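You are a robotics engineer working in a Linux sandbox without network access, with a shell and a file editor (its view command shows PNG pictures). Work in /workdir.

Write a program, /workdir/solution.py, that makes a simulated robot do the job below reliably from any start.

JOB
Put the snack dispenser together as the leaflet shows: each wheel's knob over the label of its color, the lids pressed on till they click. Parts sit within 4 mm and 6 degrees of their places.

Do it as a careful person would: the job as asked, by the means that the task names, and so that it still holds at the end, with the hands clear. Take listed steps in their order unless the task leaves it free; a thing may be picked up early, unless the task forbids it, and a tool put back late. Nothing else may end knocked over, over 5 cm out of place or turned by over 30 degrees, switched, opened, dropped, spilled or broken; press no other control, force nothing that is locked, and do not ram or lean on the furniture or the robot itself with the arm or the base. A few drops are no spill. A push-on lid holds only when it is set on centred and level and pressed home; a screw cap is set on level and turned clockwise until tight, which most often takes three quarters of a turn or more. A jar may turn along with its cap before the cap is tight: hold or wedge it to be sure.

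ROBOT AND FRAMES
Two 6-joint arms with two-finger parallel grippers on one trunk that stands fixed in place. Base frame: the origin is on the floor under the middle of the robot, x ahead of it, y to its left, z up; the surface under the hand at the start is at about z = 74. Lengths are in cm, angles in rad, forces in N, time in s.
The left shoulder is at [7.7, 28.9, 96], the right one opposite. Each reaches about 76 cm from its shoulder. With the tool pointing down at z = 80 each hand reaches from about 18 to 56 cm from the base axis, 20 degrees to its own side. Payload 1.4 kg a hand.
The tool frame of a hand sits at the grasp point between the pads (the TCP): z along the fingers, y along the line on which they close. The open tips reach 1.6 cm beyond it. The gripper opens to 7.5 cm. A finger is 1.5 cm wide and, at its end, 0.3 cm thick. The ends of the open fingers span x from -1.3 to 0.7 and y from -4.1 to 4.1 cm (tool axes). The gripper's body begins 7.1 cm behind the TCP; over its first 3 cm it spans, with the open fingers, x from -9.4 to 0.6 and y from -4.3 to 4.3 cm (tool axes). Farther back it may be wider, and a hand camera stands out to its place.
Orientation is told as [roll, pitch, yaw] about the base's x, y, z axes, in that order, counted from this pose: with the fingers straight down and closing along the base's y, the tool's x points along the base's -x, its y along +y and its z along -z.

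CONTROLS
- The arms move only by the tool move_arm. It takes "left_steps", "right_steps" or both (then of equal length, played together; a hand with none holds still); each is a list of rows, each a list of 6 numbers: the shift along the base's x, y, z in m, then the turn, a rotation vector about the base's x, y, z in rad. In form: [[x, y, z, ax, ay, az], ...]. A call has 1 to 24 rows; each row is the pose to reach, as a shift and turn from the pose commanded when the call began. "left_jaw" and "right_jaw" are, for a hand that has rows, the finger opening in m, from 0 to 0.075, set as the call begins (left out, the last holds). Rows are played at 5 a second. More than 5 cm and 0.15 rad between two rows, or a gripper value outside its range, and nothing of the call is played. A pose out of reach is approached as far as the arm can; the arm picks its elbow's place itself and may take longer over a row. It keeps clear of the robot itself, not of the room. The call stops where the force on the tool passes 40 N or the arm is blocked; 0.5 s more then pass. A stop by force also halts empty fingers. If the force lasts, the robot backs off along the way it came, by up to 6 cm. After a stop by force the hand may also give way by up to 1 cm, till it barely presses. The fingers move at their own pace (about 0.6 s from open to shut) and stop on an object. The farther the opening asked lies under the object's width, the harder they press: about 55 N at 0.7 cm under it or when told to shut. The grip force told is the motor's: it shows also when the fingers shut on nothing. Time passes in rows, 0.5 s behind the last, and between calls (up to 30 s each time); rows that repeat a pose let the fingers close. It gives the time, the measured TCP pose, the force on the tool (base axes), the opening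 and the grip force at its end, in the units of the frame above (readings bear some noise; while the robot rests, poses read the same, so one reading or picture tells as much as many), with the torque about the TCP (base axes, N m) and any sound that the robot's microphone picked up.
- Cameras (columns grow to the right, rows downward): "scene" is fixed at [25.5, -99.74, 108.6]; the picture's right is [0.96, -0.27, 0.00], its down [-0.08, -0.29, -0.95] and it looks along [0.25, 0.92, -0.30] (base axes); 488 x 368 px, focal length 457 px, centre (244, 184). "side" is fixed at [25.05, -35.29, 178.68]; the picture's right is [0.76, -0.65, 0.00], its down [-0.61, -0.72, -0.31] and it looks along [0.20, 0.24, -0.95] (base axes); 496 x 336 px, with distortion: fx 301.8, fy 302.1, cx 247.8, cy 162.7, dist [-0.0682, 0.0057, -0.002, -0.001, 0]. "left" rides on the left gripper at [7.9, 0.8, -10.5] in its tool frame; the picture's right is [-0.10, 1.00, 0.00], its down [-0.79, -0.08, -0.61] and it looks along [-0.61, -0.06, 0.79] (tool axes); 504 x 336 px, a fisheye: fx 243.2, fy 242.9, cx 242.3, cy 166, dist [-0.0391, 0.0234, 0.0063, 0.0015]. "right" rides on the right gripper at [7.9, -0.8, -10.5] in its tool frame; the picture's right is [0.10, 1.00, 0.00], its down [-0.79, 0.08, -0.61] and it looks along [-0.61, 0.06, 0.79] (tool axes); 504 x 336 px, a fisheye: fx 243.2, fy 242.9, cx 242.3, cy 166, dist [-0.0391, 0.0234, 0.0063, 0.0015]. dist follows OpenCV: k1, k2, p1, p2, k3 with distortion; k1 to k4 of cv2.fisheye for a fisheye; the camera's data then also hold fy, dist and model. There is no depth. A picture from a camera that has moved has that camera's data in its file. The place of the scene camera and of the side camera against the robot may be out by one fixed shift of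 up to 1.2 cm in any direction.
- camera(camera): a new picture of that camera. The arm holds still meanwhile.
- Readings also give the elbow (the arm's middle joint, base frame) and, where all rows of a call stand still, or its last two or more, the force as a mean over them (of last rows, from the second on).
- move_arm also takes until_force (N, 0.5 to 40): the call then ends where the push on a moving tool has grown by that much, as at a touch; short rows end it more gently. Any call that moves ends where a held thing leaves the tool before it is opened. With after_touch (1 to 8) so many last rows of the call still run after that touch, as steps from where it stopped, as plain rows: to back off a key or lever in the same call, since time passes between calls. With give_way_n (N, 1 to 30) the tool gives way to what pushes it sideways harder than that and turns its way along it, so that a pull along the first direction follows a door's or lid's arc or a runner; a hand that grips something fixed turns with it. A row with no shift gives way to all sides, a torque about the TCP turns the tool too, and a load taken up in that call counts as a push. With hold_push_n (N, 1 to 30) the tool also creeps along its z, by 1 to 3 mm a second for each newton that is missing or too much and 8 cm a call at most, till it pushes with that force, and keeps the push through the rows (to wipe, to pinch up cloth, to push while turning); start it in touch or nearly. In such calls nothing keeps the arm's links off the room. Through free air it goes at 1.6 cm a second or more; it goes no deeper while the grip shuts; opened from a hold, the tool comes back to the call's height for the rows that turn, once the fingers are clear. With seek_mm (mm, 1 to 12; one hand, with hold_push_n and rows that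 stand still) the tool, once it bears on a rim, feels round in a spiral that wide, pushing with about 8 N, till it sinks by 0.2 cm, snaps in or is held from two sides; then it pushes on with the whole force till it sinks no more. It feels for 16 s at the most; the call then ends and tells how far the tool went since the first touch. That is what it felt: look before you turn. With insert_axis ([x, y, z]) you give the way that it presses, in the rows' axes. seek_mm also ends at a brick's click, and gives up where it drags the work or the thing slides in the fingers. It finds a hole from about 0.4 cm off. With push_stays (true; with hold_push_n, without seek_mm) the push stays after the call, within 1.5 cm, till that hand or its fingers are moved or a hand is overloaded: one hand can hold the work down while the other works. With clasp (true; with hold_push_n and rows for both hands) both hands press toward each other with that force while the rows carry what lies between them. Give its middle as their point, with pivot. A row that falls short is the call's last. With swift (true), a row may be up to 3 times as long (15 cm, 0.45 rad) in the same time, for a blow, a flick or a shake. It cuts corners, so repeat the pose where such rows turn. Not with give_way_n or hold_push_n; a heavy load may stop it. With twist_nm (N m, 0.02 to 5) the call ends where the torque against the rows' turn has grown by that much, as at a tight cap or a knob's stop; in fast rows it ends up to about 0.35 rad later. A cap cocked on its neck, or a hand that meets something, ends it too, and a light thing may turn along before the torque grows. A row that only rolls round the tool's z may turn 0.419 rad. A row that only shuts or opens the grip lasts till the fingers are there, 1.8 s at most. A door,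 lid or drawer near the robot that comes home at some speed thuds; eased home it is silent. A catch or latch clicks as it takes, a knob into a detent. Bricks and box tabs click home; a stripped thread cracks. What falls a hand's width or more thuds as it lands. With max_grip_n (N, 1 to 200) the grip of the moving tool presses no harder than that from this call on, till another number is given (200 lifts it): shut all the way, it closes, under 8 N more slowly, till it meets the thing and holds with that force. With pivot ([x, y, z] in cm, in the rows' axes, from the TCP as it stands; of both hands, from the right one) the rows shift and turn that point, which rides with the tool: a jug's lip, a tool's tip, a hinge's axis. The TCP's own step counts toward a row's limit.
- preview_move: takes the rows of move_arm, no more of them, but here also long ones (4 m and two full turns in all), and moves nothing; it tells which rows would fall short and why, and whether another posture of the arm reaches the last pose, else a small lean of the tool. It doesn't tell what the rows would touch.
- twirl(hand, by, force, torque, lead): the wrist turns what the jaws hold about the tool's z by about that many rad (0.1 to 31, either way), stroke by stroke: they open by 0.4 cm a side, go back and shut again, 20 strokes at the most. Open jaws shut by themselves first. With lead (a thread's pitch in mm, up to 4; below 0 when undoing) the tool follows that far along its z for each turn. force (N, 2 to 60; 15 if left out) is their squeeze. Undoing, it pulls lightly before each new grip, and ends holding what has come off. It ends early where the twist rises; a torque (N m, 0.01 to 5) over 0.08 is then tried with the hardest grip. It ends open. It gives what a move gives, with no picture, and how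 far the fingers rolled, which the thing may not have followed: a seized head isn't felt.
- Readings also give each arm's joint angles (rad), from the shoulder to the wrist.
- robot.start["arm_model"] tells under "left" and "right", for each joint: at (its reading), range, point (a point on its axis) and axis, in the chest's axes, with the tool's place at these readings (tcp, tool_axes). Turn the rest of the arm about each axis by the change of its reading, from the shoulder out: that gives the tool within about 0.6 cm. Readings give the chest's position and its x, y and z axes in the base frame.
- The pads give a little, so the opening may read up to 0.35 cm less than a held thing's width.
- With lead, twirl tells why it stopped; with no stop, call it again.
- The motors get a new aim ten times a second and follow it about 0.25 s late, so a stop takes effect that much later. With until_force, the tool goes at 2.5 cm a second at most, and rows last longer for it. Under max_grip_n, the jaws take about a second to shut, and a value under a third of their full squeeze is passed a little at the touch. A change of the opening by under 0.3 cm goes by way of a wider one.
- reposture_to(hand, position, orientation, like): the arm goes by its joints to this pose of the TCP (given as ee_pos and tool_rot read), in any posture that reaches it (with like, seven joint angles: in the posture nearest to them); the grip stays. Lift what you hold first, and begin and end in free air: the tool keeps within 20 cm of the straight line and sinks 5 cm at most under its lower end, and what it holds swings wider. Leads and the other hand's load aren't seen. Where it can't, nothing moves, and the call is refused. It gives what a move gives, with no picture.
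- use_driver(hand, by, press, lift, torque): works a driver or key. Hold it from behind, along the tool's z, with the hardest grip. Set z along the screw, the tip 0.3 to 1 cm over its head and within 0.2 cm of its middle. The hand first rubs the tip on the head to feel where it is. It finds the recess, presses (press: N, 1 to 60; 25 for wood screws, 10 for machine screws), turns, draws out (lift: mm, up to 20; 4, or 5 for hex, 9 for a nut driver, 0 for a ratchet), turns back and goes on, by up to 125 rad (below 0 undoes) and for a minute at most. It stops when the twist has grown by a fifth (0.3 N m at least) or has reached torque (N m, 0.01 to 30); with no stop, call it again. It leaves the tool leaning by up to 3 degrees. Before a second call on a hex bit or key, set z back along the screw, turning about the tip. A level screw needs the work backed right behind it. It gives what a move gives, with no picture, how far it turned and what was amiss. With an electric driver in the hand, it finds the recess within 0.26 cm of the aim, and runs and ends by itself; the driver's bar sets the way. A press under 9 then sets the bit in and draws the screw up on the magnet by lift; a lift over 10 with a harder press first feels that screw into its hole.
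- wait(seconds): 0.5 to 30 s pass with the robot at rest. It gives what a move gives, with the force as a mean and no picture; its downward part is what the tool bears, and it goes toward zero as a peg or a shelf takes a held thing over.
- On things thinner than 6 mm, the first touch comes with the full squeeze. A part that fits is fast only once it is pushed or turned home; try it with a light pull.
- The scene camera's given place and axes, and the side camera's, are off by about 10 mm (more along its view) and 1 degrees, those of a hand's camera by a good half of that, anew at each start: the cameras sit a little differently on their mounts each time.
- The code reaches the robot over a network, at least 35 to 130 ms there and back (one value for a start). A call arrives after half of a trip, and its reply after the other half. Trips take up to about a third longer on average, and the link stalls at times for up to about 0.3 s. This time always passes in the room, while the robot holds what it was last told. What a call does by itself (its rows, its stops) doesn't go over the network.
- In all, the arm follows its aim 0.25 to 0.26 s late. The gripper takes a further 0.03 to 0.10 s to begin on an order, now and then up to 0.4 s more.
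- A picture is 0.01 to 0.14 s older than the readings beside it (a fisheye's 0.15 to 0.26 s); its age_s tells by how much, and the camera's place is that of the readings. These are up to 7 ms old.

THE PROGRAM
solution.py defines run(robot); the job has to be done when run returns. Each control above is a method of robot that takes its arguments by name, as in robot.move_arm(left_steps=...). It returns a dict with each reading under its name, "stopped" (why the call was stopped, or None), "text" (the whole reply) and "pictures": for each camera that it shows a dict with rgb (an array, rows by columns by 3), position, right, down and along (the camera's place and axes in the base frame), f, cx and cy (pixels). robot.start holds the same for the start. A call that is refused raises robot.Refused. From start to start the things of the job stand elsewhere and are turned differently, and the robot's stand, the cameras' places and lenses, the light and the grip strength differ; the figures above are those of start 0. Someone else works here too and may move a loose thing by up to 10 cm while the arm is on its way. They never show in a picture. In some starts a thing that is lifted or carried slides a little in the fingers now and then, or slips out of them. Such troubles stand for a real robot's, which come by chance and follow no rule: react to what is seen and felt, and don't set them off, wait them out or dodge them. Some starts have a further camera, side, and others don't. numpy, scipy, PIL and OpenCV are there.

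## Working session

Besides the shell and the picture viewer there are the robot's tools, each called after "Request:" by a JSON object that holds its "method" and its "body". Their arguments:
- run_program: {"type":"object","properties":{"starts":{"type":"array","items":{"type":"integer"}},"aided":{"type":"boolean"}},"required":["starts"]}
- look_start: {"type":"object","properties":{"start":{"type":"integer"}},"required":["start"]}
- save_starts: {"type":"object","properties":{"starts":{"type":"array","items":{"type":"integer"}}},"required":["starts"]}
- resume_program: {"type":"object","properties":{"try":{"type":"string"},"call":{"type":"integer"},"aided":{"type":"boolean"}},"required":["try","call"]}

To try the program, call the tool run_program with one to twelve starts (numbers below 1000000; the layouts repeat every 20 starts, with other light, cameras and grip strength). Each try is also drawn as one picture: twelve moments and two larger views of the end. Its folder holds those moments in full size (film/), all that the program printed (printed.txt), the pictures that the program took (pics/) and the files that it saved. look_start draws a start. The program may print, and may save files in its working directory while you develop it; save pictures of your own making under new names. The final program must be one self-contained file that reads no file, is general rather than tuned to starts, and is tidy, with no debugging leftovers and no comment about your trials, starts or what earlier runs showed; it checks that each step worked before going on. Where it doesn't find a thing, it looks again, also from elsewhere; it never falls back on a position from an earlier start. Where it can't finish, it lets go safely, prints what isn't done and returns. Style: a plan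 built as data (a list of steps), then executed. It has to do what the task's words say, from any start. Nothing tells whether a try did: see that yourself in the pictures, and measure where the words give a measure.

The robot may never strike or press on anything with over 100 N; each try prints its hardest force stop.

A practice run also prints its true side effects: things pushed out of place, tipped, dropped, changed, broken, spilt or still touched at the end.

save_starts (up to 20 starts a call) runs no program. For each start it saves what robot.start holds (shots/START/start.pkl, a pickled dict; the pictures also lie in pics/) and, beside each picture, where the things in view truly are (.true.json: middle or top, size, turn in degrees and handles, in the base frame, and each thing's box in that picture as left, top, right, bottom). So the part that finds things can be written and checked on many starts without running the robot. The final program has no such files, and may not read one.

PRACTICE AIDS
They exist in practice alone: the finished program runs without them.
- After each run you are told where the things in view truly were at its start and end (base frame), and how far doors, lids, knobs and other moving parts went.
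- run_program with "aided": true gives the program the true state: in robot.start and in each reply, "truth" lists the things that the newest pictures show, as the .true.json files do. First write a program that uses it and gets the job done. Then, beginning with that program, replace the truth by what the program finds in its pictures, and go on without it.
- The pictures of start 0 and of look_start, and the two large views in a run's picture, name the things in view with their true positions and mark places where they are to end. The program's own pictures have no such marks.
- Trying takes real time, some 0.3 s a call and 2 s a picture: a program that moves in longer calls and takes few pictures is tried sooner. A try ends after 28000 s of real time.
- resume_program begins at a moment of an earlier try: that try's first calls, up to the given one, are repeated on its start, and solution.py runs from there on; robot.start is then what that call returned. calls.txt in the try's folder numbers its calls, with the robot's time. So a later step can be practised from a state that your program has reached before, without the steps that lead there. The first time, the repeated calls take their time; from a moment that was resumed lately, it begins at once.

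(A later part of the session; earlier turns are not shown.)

```bash
cd /workdir && cat dev/src/5_plan.py dev/src/6_move.py
```

```text
# -------------------------------------------------------------------- grasps

Grasp = namedtuple('Grasp', 'T width opening cost')


class Obstacles:
    """Boxes, from (boxes, pose) pairs."""

    def __init__(self, bodies):
        self.boxes = [(T[:3, :3], T[:3, :3] @ box.mean(1) + T[:3, 3], (box[:, 1] - box[:, 0]) / 2)
                      for boxes, T in bodies for box in np.asarray(boxes, float)]

    def clearance(self, centres, radii, most=4.0):
        """The least gap, up to `most`, for each set of balls."""
        gaps = np.full(centres.shape[:2], float(most))
        radii = np.broadcast_to(radii, gaps.shape)
        x, y, z = np.ascontiguousarray(centres.transpose(2, 0, 1))
        for R, middle, half in self.boxes:
            reach = abs(R) @ half + most
            near = np.nonzero((z - radii < middle[2] + reach[2]) & (abs(x - middle[0]) - radii < reach[0])
                              & (abs(y - middle[1]) - radii < reach[1]))
            out = abs((centres[near] - middle) @ R) - half
            distance = norm(np.maximum(out, 0)) + np.minimum(out.max(-1), 0)
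            gaps[near] = np.minimum(gaps[near], distance - radii[near])
        return gaps.min(1)


def way_out(T, distance):
    """Tool poses drawn back from a grasp, a little steeper than along the fingers."""
    return shifted(T, distance * unit(0.3 * UP - T[..., :3, 2]))


def grasp(point, heading, tilt, width, floor=0.0, cost=0.0, margin=1.6, roll=0):
    """The tool's pose on a part, drawn back until the open fingertips are above `floor`."""
    opening = min(7.5, width + margin)
    T = pose(ry(roll * DEG)) @ tool_pose(point, heading * DEG, tilt * DEG)
    tips = place(T, list(product((-0.7, 0.7), both(opening / 2 + 0.3), (1.6,))))
    T = shifted(T, T[:3, 2] * max(0, floor - tips[:, 2].min()) / T[2, 2])
    return Grasp(T, width, opening, cost + ((tilt - 15) / 45) ** 2 + (roll / 30) ** 2)


def clear_of(kind, grasps):
    """The grasps in which the open hand keeps off the part itself."""
    part = Obstacles([(SHAPES[kind].boxes, pose())])

    def clearance(g):
        balls = hand_balls(round(g.opening, 1))
        tools = np.array([way_out(g.T, distance) for distance in (0, 1.2, 2.5)])
        return part.clearance(place(tools, balls[:, :3]), balls[:, 3]).min()
    return [g for g in grasps if clearance(g) > 0.1]


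def wheel_grasps(kind, paddles, span):
    """By the knob; or, only to bring it nearer, across the paddles or by one of them."""
    floor = 0.3 - REST_HEIGHT[kind]
    knob, others = [], []
    for heading, tilt in product((-90, 90), (-30, -20, -10, 0, 15, 30, 37, 44)):
        ahead = tool_pose((0, 0, 0), heading * DEG, tilt * DEG)[:3, 2]
        point = (0, -3.35 if heading > 0 else -3.15, 0) - 0.8 * ahead
        knob += [grasp(point, heading, tilt, 2.5, floor, 0, 1.2, roll) for roll in (-25, -12, 0, 12, 25)]
    for heading, tilt in product((-90, 90), (0, 15, 30, 45)):
        ahead = tool_pose((0, 0, 0), heading * DEG, tilt * DEG)[:3, 2]
        others.append(grasp((0, 0.9, 0.3), heading, tilt, span, floor, 3))
        others += [grasp((0, 0.9, 1.15) - 1.6 * ahead, heading, tilt, 0.2, floor, 4, 1.2, roll)
                   for roll in both(180 / paddles)]
    return clear_of(kind, knob) + others


def canister_grasps():
    """Across the canister, or by one of its end walls."""
    across = [grasp(rz(heading * DEG) @ [-2.0 * (tilt > 50), 0, 9], heading, tilt, 5.86)
              for heading in (0, 180) for tilt in range(-30, 81, 10)]
    wall = [grasp(rz(heading * DEG) @ [0.5 * (tilt > 50), side * 4.07, 10.4 + 0.5 * (tilt > 50)],
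                  heading, tilt, 0.3, cost=2, margin=2)
            for heading, tilt, side in product((90, 270), (0, 15, 30, 45, 55, 62, 69), (-1, 1))]
    return clear_of('canister', across + wall)


AROUND = range(0, 360, 15)
GRASPS = {
    'foot': clear_of('foot', [grasp((x, 0, 3.3), heading, tilt, 3.1, 2.1)
                              for x, heading, tilt in product(both(SOCKET_X), AROUND, (0, 15, 30, 45))]),
    'leg': [grasp((0, 0, 7), heading, tilt, 2.0, margin=2) for heading, tilt in product(AROUND, (10, 20, 30, 40, 50))],
    'bridge': clear_of('bridge', [grasp((0, 0, 1.2), heading, tilt, 5.6, 0.3)
                                  for heading, tilt in product((0, 180), range(-20, 41, 10))]),
    'chute': clear_of('chute', [grasp((0, 0, 7.2), heading, tilt, 5.6 if heading % 180 else 5.2,
                                      cost=0 if heading % 180 else 0.5)
                                for heading, tilt in product((0, 90, 180, 270), range(-30, 71, 10))]),
    'canister': canister_grasps(),
    'lid': [grasp((0, 0, 2.4), heading, tilt, 2.1, 1.25) for heading, tilt in product(AROUND, (0, 10, 20, 30, 40))],
    'orange': wheel_grasps('orange', 4, 3.2),
    'green': wheel_grasps('green', 6, 4.2),
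}

# Where the parts go in the foot's frame, how deep they go into what, and the turns that look the same.
Seat = namedtuple('Seat', 'x y z depth into turns')
HALF_TURN = [pose(), pose(rz(np.pi))]
WHEEL_SEAT = Seat(CHUTE_X, -0.87, 14.5, 5.7, 'chute', [pose(ry(a * DEG)) for a in range(-60, 61, 20)])
SEATS = {'leg': Seat(SOCKET_X, 0, 1.6, 2.2, 'foot', [pose(rz(a * DEG)) for a in AROUND]),
         'bridge': Seat(0, 0, 10.1, 2.0, 'leg', HALF_TURN),
         'chute': Seat(CHUTE_X, 0, 9.3, 2.4, 'bridge', HALF_TURN),
         'orange': WHEEL_SEAT, 'green': WHEEL_SEAT,
         'canister': Seat(CHUTE_X, 0, 16.85, 1.25, 'chute', HALF_TURN),
         'lid': Seat(CHUTE_X, 0, 27.45, 0.65, 'canister', HALF_TURN)}
HOVER, LIFT, BACK_OFF = 1.8, 3.5, 5.0


def swing(end, turn, run):
    """A drag of the foot by one socket. Its far end only follows, so the grip need not turn it."""
    far = np.array([-13.0 * end, 0, 0])
    path = [pose(rz(t * turn), far + t * run * np.sinc(t * turn / 2 / np.pi) * rz(t * turn / 2)[:, 0]) @ pose(p=-far)
            for t in np.linspace(0, 1, 9)]
    return Swing(end, np.array(path), 0.5 + abs(run) / 30 + abs(turn) / 3)


Swing = namedtuple('Swing', 'end path cost')
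SWINGS = [swing(end, turn * DEG, run) for end, turn, run in product((-1, 1), range(-70, 71, 10), range(-12, 13, 3))
          if turn or run]


def seat_pose(kind, side):
    seat = SEATS[kind]
    return pose(p=(side * seat.x, seat.y, seat.z))


def way_in(kind, side, front):
    """Poses in the seat's frame that lead a part home.

    The canister's spout fits closely: one corner dips in, feels for the chute's corner, and the rest follows.
    """
    depth = SEATS[kind].depth
    if kind != 'canister' or STRAIGHT:
        heights = np.r_[depth + np.array([0.8, 0.5, 0.2]), np.linspace(depth - 0.35, 0.2, 1 + int(depth + 0.4)), -0.4]
        return [pose(p=height * UP) for height in heights]
    toward = np.array([side, front, 0])
    corner = toward * [2.45, 2.23, 0]
    return [pose(rot(np.cross(UP, toward) * lean * DEG), corner + ahead * toward + (depth + up) * UP) @ pose(p=-corner)
            for ahead, up, lean in ((-0.3, 0.5, 7), (-0.3, 0.1, 7), (-0.3, -0.3, 7), (0.2, -0.33, 7), (0.2, -0.5, 3.5),
                                    (0.2, -0.6, 0), (0.05, -1, 0), (0, -1.6, 0))]


def on_table(kind, x, y, yaw):
    return pose(rz(yaw), (x, y, TABLE + REST_HEIGHT.get(kind, 0)))


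# ---------------------------------------------------------- room for the arm

STAND = [[(-40, 15), both(45), (0, 90)], [(-40, 7), both(23), (0, 150)],
         [(-40, 14.5), (23, 37), (0, 104)], [(-40, 14.5), (-37, -23), (0, 104)]]
JOINT_REACH = np.array([45, 45, 35, 22, 20, 12])
LINK_BALLS = np.array([[1, 0, 0, 5], [0.7, 0.3, 0, 4], [0.4, 0.6, 0, 4], [0, 1, 0, 4.5], [0, 0.5, 0.5, 4], [0, 0, 1, 4]])


def arm_balls(hand, q, T, opening):
    balls = hand_balls(round(opening, 1))
    links = LINK_BALLS[:, :3] @ skeleton(hand, q)
    return np.concatenate([place(T, balls[:, :3]), links], -2), np.r_[balls[:, 3], LINK_BALLS[:, 3]]


def strain(q):
    """Grows toward the ends of the joints' ranges, and as the elbow straightens."""
    spare = np.minimum(q - JOINT_LOW, JOINT_HIGH - q).min(-1)
    bend = q[..., 2] + KINK
    return np.where((spare > 0.05) & (bend > 0.25), 0.01 / spare.clip(0.05) ** 2 + 0.1 / bend.clip(0.25) ** 3, np.inf)


class Planner:
    def __init__(self, world):
        self.world = world
        self.rng = np.random.default_rng(0)

    def bodies(self, *but):
        return [(thing.shape.boxes, self.world.where(thing)) for thing in self.world.things if thing not in but]

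    def costs(self, hand, grasps, T, rise, others, mates=(), only=True):
        """For each grasp, the cost of holding a part at T and `rise` above it, and of coming or going empty.

        The hand may pass close to the part's mates, and keeps farther from the others.
        """
        cost = np.full(len(grasps), np.inf)
        index = np.flatnonzero(np.broadcast_to(only, len(grasps)))
        if not len(index):
            return cost
        tools = T @ np.array([grasps[k].T for k in index])
        stages = np.stack([tools, shifted(tools, rise / 2 * UP), shifted(tools, rise * UP)]
                          + [way_out(tools, share * BACK_OFF) for share in (0.25, 0.6, 1)], 1)
        q = self.world.joints(hand, stages)
        effort = strain(q).max(1)
        openings = np.where(np.isfinite(effort), [grasps[k].opening for k in index], 0)
        for opening in np.unique(openings[openings > 0]):
            k = openings == opening
            centres, radii = arm_balls(hand, q[k], stages[k], opening)
            centres, radii = centres.reshape(k.sum(), -1, 3), np.tile(radii, 6)
            wide = Obstacles(list(others) + [(STAND, pose())]).clearance(centres, radii, 2.5)
            tight = np.minimum(Obstacles(mates).clearance(centres, radii, 1.0), (centres[..., 2] - radii).min(1) - TABLE)
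            cost[index[k]] = np.where((wide > 0.4) & (tight > 0.12),
                                      effort[k] + 0.8 / wide.clip(0.4) + 0.1 / tight.clip(0.12), np.inf)
        return cost

    def pick_costs(self, hand, thing, T=None, only=True, others=None):
        """The cost of each grasp for lifting a thing, where it is or at T."""
        grasps = GRASPS[thing.kind]
        T = self.world.where(thing) if T is None else T
        others = self.bodies(thing) if others is None else others
        return self.costs(hand, grasps, T, LIFT, others, only=only) + [g.cost / 2 for g in grasps]

    def seat_costs(self, hand, kind, grasps, T, others, mates, only=True):
        """For each grasp, the least cost of seating a part at T, and the turn that gives it."""
        seat = SEATS[kind]
        table = np.array([self.costs(hand, grasps, T @ turn, seat.depth + HOVER, others, mates, only)
                          for turn in seat.turns])
        return table.min(0) + [g.cost / 2 for g in grasps], table.argmin(0)

    def spots(self, thing, avoid, count):
        """Free places on the table for a thing."""
        draws = self.rng.uniform([24, -50, -np.pi], [54, 50, np.pi], (20 * count, 3))
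        poses = np.array([on_table(thing.kind, *draw) for draw in draws])
        skins = place(poses, thing.shape.skin)
        free = Obstacles(self.bodies(thing) + list(avoid)).clearance(skins, 0) > 1.8
        return poses[free & (skins[..., 0] > 22).all(1) & (skins[..., 0] < 60).all(1)][:count]

    def vantage(self, hand, point, distances, across):
        """A tool pose, with room round it, from which the hand's camera sees the point, best across a given line."""
        world = self.world
        mount = world.arms[hand].camera.T[:3, 3]
        toward = np.arctan2(*(point - shoulder(hand))[1::-1])
        tools, costs = [], []
        for distance, slope, swing, aside in product(distances, (15, 30, 45, 60), range(-90, 91, 15), (-25, 0, 25)):
            heading = toward + swing * DEG
            T = tool_pose((0, 0, 0), heading + aside * DEG, (72 - slope) * DEG)
            tools.append(shifted(T, point - distance * rz(heading) @ ry(slope * DEG)[:, 0] - T[:3, :3] @ mount))
            costs.append(distance / 8 + abs(slope - 35) / 30 + abs(aside) / 60 + self.rng.uniform(0, 0.5)
                         + 5 * (rz(heading)[:, 0] @ unit(across * [1, 1, 0])) ** 2)
        tools = np.array(tools)
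        q = world.joints(hand, tools)
        costs = np.where(np.isfinite(strain(q)), costs + strain(q), np.inf)
        usable = np.flatnonzero(np.isfinite(costs))
        usable = usable[self.room(hand, 3.0, 7.0)(q[usable]) > 6] if len(usable) else usable
        if not len(usable):
            return None
        ring = point + np.array(list(product(both(3.5), both(3.5), both(2))))
        other = [(hand_solid(7.5), world.tool(OTHER[hand]))]
        eyes = place(tools[usable], [mount])
        hiding = np.array([hidden(ring, eye[0], other).mean() for eye in eyes])
        sights = point + unit(eyes - point) * np.arange(6, 20, 1.5)[:, None]
        hiding += 1 - Obstacles(self.bodies()).clearance(sights, 0, 3).clip(0) / 3
        return tools[usable[np.argmin(costs[usable] + 4 * hiding)]]

    def room(self, hand, opening, most=4.0):
        """A function that gives the arm's clearance, with what it holds, for rows of joint angles."""
        world, other = self.world, OTHER[hand]
        held = world.held(hand)
        centres, radii = arm_balls(other, world.joints(other, world.tool(other)), world.tool(other), 7.5)
        cubes = [np.c_[c - r, c + r] for c, r in zip(centres, radii) if r > 2] + [world.tool(other)[:3, 3, None] + both(4)]
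        obstacles = Obstacles(self.bodies(held) + [(STAND + cubes, pose())])
        load = place(held.T, held.shape.skin) if held else np.zeros((0, 3))

        def clearance(q):
            tools = world.tool_at(hand, q)
            centres, radii = arm_balls(hand, q, tools, opening)
            centres, radii = np.concatenate([centres, place(tools, load)], 1), np.r_[radii, np.zeros(len(load))]
            return np.minimum(obstacles.clearance(centres, radii, most), (centres[..., 2] - radii).min(1) - TABLE)
        return clearance

    def route(self, hand, start, goal, opening):
        """Joint angles from start to goal, one set a row, spaced closer where there is little room."""
        clearance = self.room(hand, opening)
        ends = np.array([start, goal])
        spots, tight = forward(hand, ends)[:, :3, 3], clearance(ends)
        for wanted in (2.5, 1.6, 1.0):
            def free(a, b):
                q = np.linspace(a, b, 2 + int(norm((b - a) * JOINT_REACH) / 1.5))
                away = norm(forward(hand, q)[:, None, :3, 3] - spots)
                needed = (np.minimum(tight - 0.2, 0.7 * tight) + wanted / 20 * away).min(1)
                return (clearance(q) > np.minimum(needed, wanted)).all()
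            corners = [start, goal] if free(start, goal) else self.grow(hand, ends, free)
            if corners:
                short = corners[:1]
                while short[-1] is not corners[-1]:
                    later = corners[1 + [corner is short[-1] for corner in corners].index(True):]
                    short.append(next((c for c in later[:0:-1] if free(short[-1], c)), later[0]))
                return self.paced(hand, short, clearance)
        raise Trouble('no free way for the %s arm' % hand)

    def grow(self, hand, ends, free):
        """Grows paths from both ends, mostly upward, till two of them can be joined."""
        trees = [[[end]] for end in ends]
        for k in range(500):
            mine, other = trees[k % 2], trees[1 - k % 2]
            path = mine[self.rng.integers(len(mine))]
            step = self.rng.uniform([-1, -0.7, 0], [0.4, 0.7, 1.3]) * self.rng.uniform(2, 14)
            q = path[-1] + (ends[1 - k % 2] - path[-1]) * self.rng.choice([0, 0, 0.2, 0.5])
            q = inverse(hand, shifted(forward(hand, q), step))
            q = np.clip(q, JOINT_LOW + [0.1, 0.1, 0.33, 0.1, 0.1, 0.1], JOINT_HIGH - 0.1)
            if len(path) < 5 and free(path[-1], q):
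                mine.append(path + [q])
                for meeting in sorted(other, key=lambda p: norm((p[-1] - q) * JOINT_REACH))[:2]:
                    if free(q, meeting[-1]):
                        return (mine[-1] + meeting[::-1])[::-1 if k % 2 else 1]
        return None

    def paced(self, hand, corners, clearance):
        rows = []
        for a, b in zip(corners, corners[1:]):
            q = np.linspace(a, b, 40)
            tools = forward(hand, q)
            steps = np.array([gap(T, before) for T, before in zip(tools[1:], tools)])
            pace = np.clip(clearance(q[1:]), 1, 4) / 4
            time = np.r_[0, np.cumsum(np.maximum(norm(steps[:, :3]) / 4, norm(steps[:, 3:]) / 0.13) / pace + 1e-6)]
            marks = np.linspace(0, time[-1], 2 + int(time[-1]))[1:]
            rows += [a + (b - a) * share for share in np.interp(marks, time, np.linspace(0, 1, 40))] + [b]
        return np.array(rows)


# -------------------------------------------------------------------- motion

class Mover:
    """Moves the arms to true poses and keeps the world model up to date."""

    def __init__(self, robot):
        self.robot, self.reply = robot, robot.start
        self.world = World(robot.start)
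        self.planner = Planner(self.world)
        self.aims = {hand: self.reading(hand) for hand in SIDE}

    def reading(self, hand):
        return read_pose(self.reply, hand)

    def play(self, hand, aims, jaw=None, **options):
        """Plays poses as the arm reads them. Tells whether all were played."""
        if jaw is not None:
            options[hand + '_jaw'] = jaw / 100
        for first in range(0, len(aims), 24):
            part = aims[first:first + 24]
            options[hand + '_steps'] = [(gap(T, self.aims[hand]) * [0.01, 0.01, 0.01, 1, 1, 1]).tolist() for T in part]
            self.reply = self.robot.move_arm(**options)
            self.world.read(self.reply)
            cut_short = self.reply['stopped'] or 'out of reach' in self.reply['text']
            self.aims[hand] = self.reading(hand) if cut_short or 'hold_push_n' in options else part[-1]
            if cut_short:
                return False
        return True

    def joints_for(self, hand, T):
        q = self.world.joints(hand, T)
        if (q <= JOINT_LOW).any() or (q >= JOINT_HIGH).any():
            raise Trouble('a place is out of the %s arm\'s reach' % hand)
        return q

    def aim_for(self, hand, T):
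        return forward(hand, self.joints_for(hand, T))

    def travel(self, hand, T, jaw=None):
        """Goes to T by a free way."""
        start, goal = inverse(hand, self.reading(hand)), self.joints_for(hand, T)
        opening = max(self.world.widths[hand], jaw or 0)
        self.aims[hand] = self.reading(hand) if self.hang(hand) > 0.4 else self.aims[hand]
        if not self.play(hand, forward(hand, self.planner.route(hand, start, goal, opening)), jaw):
            raise Trouble('the %s arm was stopped on its way' % hand)

    def hang(self, hand):
        return norm(gap(self.aims[hand], self.reading(hand))[:3])

    def shift(self, hand, step, pace=1.0, **options):
        """Moves the aim by a twist, in a straight line."""
        count = 1 + int(max(norm(step[:3]) / pace, norm(step[3:]) / 0.08))
        return self.play(hand, [twist(self.aims[hand], step * (k + 1) / count) for k in range(count)], **options)

    def slide(self, hand, T, pace=1.0, **options):
        """Goes straight to T, making up for how far the arm now hangs off its aim."""
        return self.shift(hand, gap(self.aim_for(hand, T), self.reading(hand)), pace, **options)

    def settle(self, hand, T, point=(0, 0, 0), upright=1.0):
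        """Corrects the aim till the tool rests at T; `point` is where, in the tool's frame, that matters most."""
        for gain in (0.7, 0.6, 0.5, 0.5, 0.4):
            tool = self.world.tool(hand)
            error = (place(T, [point]) - place(tool, [point]))[0] * [1, 1, upright]
            if norm(error) < 0.09 and norm(gap(T, tool)[3:]) < 0.7 * DEG:
                return
            self.shift(hand, gain * gap(self.aim_for(hand, T), self.reading(hand)) * [1, 1, upright, 1, 1, 1])

    def creep(self, hand, poses):
        """Goes down through near poses, making up part of the lag at each, till the tool is held up."""
        for before, T in zip(poses, poses[1:]):
            last = self.aim_for(hand, before)
            self.shift(hand, gap(self.aim_for(hand, T), last) + 0.6 * gap(last, self.reading(hand)), 0.3)
            if self.world.tool(hand)[2, 3] > T[2, 3] + 0.6:
                return

    def jaw(self, hand, opening, **options):
        self.play(hand, [self.aims[hand]] * 4, opening, **options)
        return self.reply[hand + '_width']

    def picture(self, hand):
        self.play(hand, [self.aims[hand]])
        return View(self.robot.camera(camera=hand)['pictures'][hand])
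```

```bash
cd /workdir && cat dev/src/8_job.py
```

```text
# -------------------------------------------------------------------- skills

PARTS = {'foot': 1, 'bridge': 1, 'block': 1, 'lid': 2, 'canister': 2, 'chute': 2, 'green': 1, 'orange': 1, 'leg': 2}
ORDER = list(SEATS)
GOOD_SITE, SITE_ROOM = (41, 0), [[both(15), both(9), (0, 30)]]
Move = namedtuple('Move', 'cost thing hand grasp to')
COST = attrgetter('cost')


class Handler(Mover):
    """Looks at, picks up and lets go of things."""

    def things(self, kind):
        return [thing for thing in self.world.things if thing.kind == kind]

    @property
    def foot(self):
        return self.things('foot')[0]

    def look(self, hand, *doubted):
        """Takes a picture and gives the things that it confirms. Doubted things are sought farther round."""
        world, view, seen = self.world, self.picture(hand), []
        world.see_fingers(hand, view)
        for thing in sorted(world.things, key=lambda t: (t.grasp is not None, list(PARTS).index(t.kind))):
            slip = world.IN_HAND if thing.grasp else world.SEATED if thing.parent else world.NUDGED
            fit = world.see(hand, view, thing, [0.3 * slip] + [10 * slip] * (thing in doubted or bool(thing.grasp)))
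            if convincing(thing.kind, fit):
                seen.append(thing)
            elif fit:
                thing.misses += 1
        self.view = view
        return seen

    def park(self, hand):
        T = tool_pose((27, 48 * SIDE[hand], 100), 0.6 * SIDE[hand], 10 * DEG)
        if norm(gap(T, self.world.tool(hand))[:3]) > 4:
            self.travel(hand, T, None if self.world.held(hand) else 3.0)

    def sight(self, hand, point):
        return point - self.world.where(self.world.arms[hand].camera)[:3, 3]

    def watch(self, hand, point, across=np.zeros(3), distances=(26, 32, 38, 45)):
        """Brings a free hand's camera to bear on a point, if it can."""
        T = self.planner.vantage(hand, point, distances, across)
        if T is not None:
            self.travel(hand, T, 3.0)
        return T is not None

    def grip(self, hand, thing, grasp):
        world, planned = self.world, self.world.where(thing)
        self.park(OTHER[hand])
        self.travel(hand, way_out(planned @ grasp.T, BACK_OFF), grasp.opening)
        for distance in (2.2, 0, None):
            if thing not in self.look(hand, thing) and distance is not None:
                thing.misses += 2
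                raise Trouble('the %s is not where it was' % thing.kind)
            if norm(gap(world.where(thing), planned) * [1, 1, 1, 6, 6, 6]) > 1.5:
                raise Trouble('the %s has moved' % thing.kind)
            if distance is None:
                self.settle(hand, world.where(thing) @ grasp.T)
            elif not self.slide(hand, way_out(world.where(thing) @ grasp.T, distance), 0.6, until_force=20):
                raise Trouble('the hand met something at the %s' % thing.kind)
        if abs(self.jaw(hand, 0) - grasp.width) > 0.6:
            self.jaw(hand, grasp.opening)
            thing.misses += 2
            raise Trouble('the hand missed the %s' % thing.kind)
        world.hand_over(thing, world.arms[hand].tool)
        world.loosen(thing, variances((0.12, 0.2, 0.12), 2.5))
        thing.grasp = grasp

    def lift(self, hand, thing, grasp):
        self.grip(hand, thing, grasp)
        self.slide(hand, shifted(self.world.tool(hand), LIFT * UP), 0.6)
        self.check_hold(hand, thing, self.look(hand))

    def check_hold(self, hand, thing, seen):
        if thing not in seen or self.world.widths[hand] < thing.grasp.width - 0.6:
            raise Trouble('the %s is not in the hand as it should be' % thing.kind)

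    def let_go(self, hand, thing, parent, T, spread):
        """Opens the hand and draws it back; the thing is then expected at T in its new parent."""
        world = self.world
        self.jaw(hand, thing.grasp.opening)
        world.reset(thing, parent, T, spread)
        thing.grasp = None
        self.slide(hand, way_out(world.tool(hand), BACK_OFF), 0.7)

    def set_down(self, hand, thing, T):
        world = self.world
        self.travel(hand, shifted(T, LIFT * UP) @ inv(thing.T))
        self.check_hold(hand, thing, self.look(hand))
        self.slide(hand, shifted(T, 0.8 * UP) @ inv(thing.T), 0.7)
        self.slide(hand, shifted(T, -0.25 * UP) @ inv(thing.T), 0.25, until_force=15)
        self.rest(hand, thing)

    def rest(self, hand, thing):
        """Lets go of a thing that stands on the table."""
        T = self.world.where(thing)
        self.let_go(hand, thing, None, on_table(thing.kind, *T[:2, 3], yaw_of(T)), 4 * self.world.NUDGED)
        self.look(hand, thing)


class Builder(Handler):
    """Chooses how to carry out each step, and does it."""
    labels = {'orange': -1, 'green': 1}

    def fitted(self, kind=None):
        return [thing for thing in self.world.things if thing.side is not None and kind in (None, thing.kind)]

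    def loose(self, *kinds):
        return [thing for thing in self.world.things if thing.side is None and thing.kind in kinds]

    def supports(self, kind, side):
        into = SEATS[kind].into
        return [self.foot] if into == 'foot' else [part for part in self.fitted(into) if part.side * side >= 0]

    def seat(self, kind, side):
        """A part's place in the foot's frame, following how the parts under it sit."""
        T = seat_pose(kind, side)
        below = [part for part in self.supports(kind, side) if part.parent]
        if not below:
            return T
        mouths = np.array([[part.home[0, 3] or T[0, 3], 0, T[2, 3] + SEATS[kind].depth] for part in below])
        moves = [part.T @ inv(part.home) for part in below]
        shifts = np.array([place(move, [mouth])[0] - mouth for move, mouth in zip(moves, mouths)])
        yaw = yaw_of(moves[0]) if len(below) == 1 else np.diff(shifts[:, 1])[0] / np.diff(mouths[:, 0])[0]
        return twist(T, np.r_[np.clip(shifts.mean(0)[:2], -0.3, 0.3), 0, 0, 0, np.clip(yaw, -0.04, 0.04)])

    def sides(self, kind):
        """The seats of a kind that are still empty."""
        every = [0] if kind == 'bridge' else [self.labels[kind]] if kind in self.labels else [-1, 1]
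        return [side for side in every if side not in [part.side for part in self.fitted(kind)]]

    def built_before(self, kind, F):
        """The foot at F, with the parts that go on before this kind."""
        return [(self.foot.shape.boxes, F)] + [
            (SHAPES[earlier].boxes, F @ seat_pose(earlier, side)) for earlier in ORDER[:ORDER.index(kind)]
            for side in self.sides(earlier) + [part.side for part in self.fitted(earlier)]]

    def left_lying(self, thing):
        """The other things that will still be on the table when this one is fitted."""
        later = self.loose('block', *ORDER[ORDER.index(thing.kind):])
        return [(other.shape.boxes, self.world.where(other)) for other in later if other is not thing]

    def seat_costs(self, hand, thing, side, F, grasps=None):
        mates = self.built_before(thing.kind, F)
        mates += [(part.shape.boxes, F @ part.T) for part in self.fitted(thing.kind)]
        return self.planner.seat_costs(hand, thing.kind, grasps or GRASPS[thing.kind],
                                       F @ seat_pose(thing.kind, side), self.left_lying(thing), mates)

    def onward(self, thing, F, sides=None):
        """Each hand's grasp costs for seating a thing."""
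        return {hand: np.min([self.seat_costs(hand, thing, side, F)[0] for side in sides or self.sides(thing.kind)], 0)
                for hand in SIDE}

    def direct(self, thing, onward, others=None, T=None):
        """The best single grasp from the table to the seat."""
        costs = {hand: onward[hand] + self.planner.pick_costs(hand, thing, T, np.isfinite(onward[hand]), others)
                 for hand in SIDE}
        hand = min(SIDE, key=lambda h: costs[h].min())
        return Move(costs[hand].min(), thing, hand, GRASPS[thing.kind][costs[hand].argmin()], None)

    def aside(self, thing, F, sides=None, avoid=()):
        """The best way to set a thing down where it can later be taken to its seat, with the foot at F."""
        planner, best = self.planner, Move(np.inf, thing, None, None, None)
        picks = {hand: planner.pick_costs(hand, thing) for hand in SIDE}
        if not np.isfinite(list(picks.values())).any():
            return best
        onward, here = self.onward(thing, F, sides), self.world.where(thing)
        later = self.built_before(thing.kind, F) + self.left_lying(thing)
        for k, T in enumerate(planner.spots(thing, [(SITE_ROOM, F), *avoid], 900)):
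            if k > 200 and best.cost < 12:
                break
            cost = norm(gap(T, here)[:3]) / 40 + min(self.direct(thing, onward, later, T).cost,
                                                     20 + norm((T - F)[:3, 3]) / 5)
            for hand in SIDE:
                puts = cost + picks[hand] + planner.pick_costs(hand, thing, T, cost + picks[hand] < best.cost)
                if puts.min() < best.cost:
                    best = Move(puts.min(), thing, hand, GRASPS[thing.kind][puts.argmin()], T)
        return best

    def make_room(self, things):
        """Moves away one thing that keeps the hands from one of these."""
        F = self.world.where(self.foot)
        for thing, other in product(things, self.loose(*ORDER[1:])):
            if other is not thing and norm((thing.T - other.T)[:3, 3]) < 25 and any(np.isfinite(
                    self.planner.pick_costs(hand, thing, others=self.planner.bodies(thing, other))).any() for hand in SIDE):
                move = self.aside(other, F, avoid=[([[both(14), both(14), (0, 30)]], thing.T)])
                if np.isfinite(move.cost):
                    return self.carry_out(move)
        raise Trouble('no way to get at the %s' % things[0].kind)

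    def carry_out(self, move):
        if not np.isfinite(move.cost):
            return self.make_room([move.thing])
        self.lift(move.hand, move.thing, move.grasp)
        self.set_down(move.hand, move.thing, move.to)

    def gather(self):
        """Fetches the parts that the hands could not get at once the dispenser stands before them."""
        F = self.world.where(self.foot)
        for thing in sorted(self.loose(*ORDER[2:]), key=lambda t: t.T[0, 3]):
            later = self.built_before(ORDER[min(ORDER.index(thing.kind) + 1, len(ORDER) - 1)], F) + self.left_lying(thing)
            now, then = [min(self.planner.pick_costs(hand, thing, others=others).min() for hand in SIDE)
                         for others in (None, later)]
            if then > now + 2:
                self.carry_out(self.aside(thing, F))

    def site_cost(self, F):
        """How hard the parts are to seat with the foot at F."""
        others = [(thing.shape.boxes, self.world.where(thing)) for thing in self.things('block')]

        def cost(kind, side, beside=()):
            mates = self.built_before(kind, F) + [(SHAPES[kind].boxes, F @ seat_pose(kind, s)) for s in beside]
            near = max(SIDE, key=lambda h: SIDE[h] * sum(self.world.where(t)[1, 3] for t in self.things(kind)))
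            seat, least = SEATS[kind], np.inf
            for hand, extra in ((near, 0), (OTHER[near], 4)):
                for turn in seat.turns if kind in self.labels else seat.turns[:1]:
                    if least > extra + 1:
                        costs = self.planner.costs(hand, GRASPS[kind], F @ seat_pose(kind, side) @ turn,
                                                   seat.depth + HOVER, others, mates)
                        least = min(least, extra + (costs + [g.cost for g in GRASPS[kind]]).min())
            return least

        total = 0.0
        for kind in ORDER[::-1]:
            sides = self.sides(kind)
            if np.isfinite(total):
                total += (cost(kind, sides[0]) if len(sides) == 1 else
                          min(cost(kind, first) + cost(kind, -first, [first]) for first in sides))
        return total

    @cached_property
    def site_costs(self):
        return np.array([min(30, self.site_cost(on_table('foot', *GOOD_SITE, yaw * DEG))) for yaw in AROUND])

    def sweep(self, path):
        """The loose things that the foot would meet on a path, or None if it cannot go there."""
        world, skin = self.world, self.foot.shape.skin
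        rim = place(path, skin[(skin[:, 2] == 0) & (abs(skin[:, :2]) > (12, 6)).any(1)])
        if rim[..., 0].max() > max(60, rim[0, :, 0].max() + 0.3) or rim[..., 0].min() < 23:
            return None
        met = []
        for thing in self.loose('block', *ORDER):
            gaps = Obstacles([(thing.shape.boxes, world.where(thing))]).clearance(rim, 0)
            if gaps.min() < min(1.6, gaps[0] - 0.3):
                if thing.kind in ('block', 'leg'):
                    return None
                met.append(thing)
        return met

    def drag(self, F, swing, cleared):
        """The best way to make a swing from F, once the cleared things are gone."""
        path, grasps = F @ swing.path, GRASPS['foot']
        others = self.planner.bodies(self.foot, *cleared)
        costs = {hand: np.array([g.cost / 4 if g.T[0, 3] * swing.end > 0 else np.inf for g in grasps]) for hand in SIDE}
        for hand, T in product(SIDE, path[[0, -1, 4, 2, 6]]):
            costs[hand] += self.planner.costs(hand, grasps, T, 0, others, only=np.isfinite(costs[hand])) / 10
        hand = min(SIDE, key=lambda h: costs[h].min())
        return Move(costs[hand].min(), self.foot, hand, grasps[costs[hand].argmin()], path)

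    def plan_site(self):
        """The first of up to two drags to a better site, with the things in its way and all poses to come."""
        start = self.world.where(self.foot)
        least, best = self.site_cost(start) - 1, None
        if least < self.site_costs.min() + 2:
            return None
        ends = np.array([swing.path[-1] for swing in SWINGS])
        sites = (start @ ends)[:, None] @ np.r_[[pose()], ends]
        efforts = np.array([swing.cost for swing in SWINGS])
        efforts = efforts[:, None] + np.r_[0, efforts]
        hopes = efforts + 0.5 * np.maximum(norm(sites[..., :2, 3] - GOOD_SITE) - 3, 0) + np.interp(
            np.arctan2(sites[..., 1, 0], sites[..., 0, 0]), np.radians(AROUND), self.site_costs, period=2 * np.pi)
        firsts, judged = {}, 0
        for k in np.argsort(hopes, None):
            i, j = np.unravel_index(k, hopes.shape)
            if hopes[i, j] + 0.5 > least or judged > 25 and best:
                break
            if i not in firsts:
                met = self.sweep(start @ SWINGS[i].path)
                firsts[i] = met, met is not None and self.drag(start, SWINGS[i], met)
            met, first = firsts[i]
            if not first or not np.isfinite(first.cost):
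                continue
            onward = first.to[-1] @ SWINGS[j - 1].path if j else first.to[-1:]
            later = self.sweep(onward)
            if later is None:
                continue
            cost = first.cost + 1.5 * len(set(met + later))
            if j and hopes[i, j] + cost < least:
                cost += self.drag(first.to[-1], SWINGS[j - 1], met + later).cost
            if hopes[i, j] + cost < least:
                judged += 1
                cost += efforts[i, j] + self.site_cost(sites[i, j])
                if cost < least:
                    least, best = cost, (first, met, np.r_[first.to, onward])
        return best

    def place_foot(self):
        """Walks the foot, by one socket and then the other, to where the arms can build on it."""
        world, foot = self.world, self.foot
        for _ in range(5):
            plan = self.plan_site()
            if plan is None:
                return
            move, met, poses = plan
            for thing in met:
                self.carry_out(self.aside(thing, poses[-1], avoid=[(SITE_ROOM, T) for T in poses[::2]]))
            self.grip(move.hand, foot, move.grasp)
            for k, tool in enumerate(move.to[1:] @ inv(foot.T)):
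                free = self.slide(move.hand, tool, 0.8, until_force=25)
                if k % 2 or not free:
                    world.may_turn(foot, world.tool(move.hand)[:3, 3], 4)
                    self.look(move.hand)
                if not free:
                    break
            self.rest(move.hand, foot)

    def next_side(self, kind):
        """Of two empty seats, the one that a part in the other would hinder most."""
        F = self.world.where(self.foot)
        hand = max(SIDE, key=lambda h: SIDE[h] * sum(self.world.where(t)[1, 3] for t in self.loose(kind)))

        def hindered(side):
            mates = self.built_before(kind, F) + [(SHAPES[kind].boxes, F @ seat_pose(kind, -side))]
            return self.planner.seat_costs(hand, kind, GRASPS[kind], F @ seat_pose(kind, side), [], mates)[0].min()
        return max(self.sides(kind), key=hindered)

    def fit(self, kind):
        """Puts a loose part into its seat, by way of the table if one grasp will not do."""
        side = self.next_side(kind)
        for _ in range(4):
            F, things = self.world.where(self.foot), self.loose(kind)
            move = min([self.direct(thing, self.onward(thing, F, [side])) for thing in things], key=COST)
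            if move.cost > 6 and kind != 'leg':
                detour = min([self.aside(thing, F, [side]) for thing in things], key=COST)
                if detour.cost + 2 < move.cost:
                    self.carry_out(detour)
                    continue
            if np.isfinite(move.cost):
                self.lift(move.hand, move.thing, move.grasp)
                return self.insert(move.hand, move.thing, side)
            self.make_room(things)
        raise Trouble('no way to bring the %s to its place' % kind)

    def insert(self, hand, thing, side):
        world, seat = self.world, SEATS[thing.kind]
        cost, turn = self.seat_costs(hand, thing, side, world.where(self.foot), [thing.grasp._replace(T=inv(thing.T))])
        turn = seat.turns[turn[0]]
        if not np.isfinite(cost[0]):
            turn = min(seat.turns, key=lambda R: strain(world.joints(
                hand, world.where(self.foot) @ seat_pose(thing.kind, side) @ R @ inv(thing.T))))

        def tool_for(stage):
            return world.where(self.foot) @ self.seat(thing.kind, side) @ stage @ turn @ inv(thing.T)

        def height():
            return (inv(world.where(self.foot)) @ world.where(thing))[2, 3] - seat.z

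        self.travel(hand, tool_for(pose(p=(seat.depth + HOVER) * UP)))
        mouth = place(world.where(self.foot) @ seat_pose(thing.kind, side), [seat.depth * UP])[0]
        eyes = [hand] + [OTHER[hand]] * self.watch(OTHER[hand], mouth, self.sight(hand, mouth))

        def observe():
            seen = sum([self.look(eye, self.foot) for eye in eyes], [])
            self.check_hold(hand, thing, seen)
            if not any(part in seen for part in [self.foot] + self.fitted()):
                self.foot.misses += 2
                raise Trouble('the foot is not where it was')

        observe()
        for attempt in range(4):
            ways = sorted([way_in(thing.kind, side, front) for front in (-1, 1)],
                          key=lambda way: strain(world.joints(hand, tool_for(way[0]))))
            way = ways[0]
            self.slide(hand, tool_for(way[0]), 0.5)
            observe()
            if attempt or thing.kind == 'canister':
                self.watch(OTHER[hand], mouth, self.sight(OTHER[hand], mouth))
                observe()
            self.settle(hand, tool_for(way[0]), thing.T[:3, 3], 0.3)
            self.creep(hand, [tool_for(stage) for stage in way])
            world.loosen(self.foot, 0.2 * world.NUDGED)
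            world.loosen(thing, 0.3 * world.IN_HAND)
            observe()
            if height() < 0.45:
                break
        else:
            raise Trouble('the %s does not go in' % thing.kind)
        if thing.kind == 'lid':
            self.press(hand, thing)
        thing.side, thing.home = side, seat_pose(thing.kind, side) @ turn
        self.let_go(hand, thing, self.foot, self.seat(thing.kind, side) @ turn, world.SEATED)
        for eye in eyes:
            self.look(eye, thing)

    def press(self, hand, thing):
        for _ in range(8):
            self.shift(hand, np.array([0, 0, -0.5, 0, 0, 0]), 0.25, until_force=30)
            if 'click' in self.reply['text']:
                break
        self.look(OTHER[hand])
```

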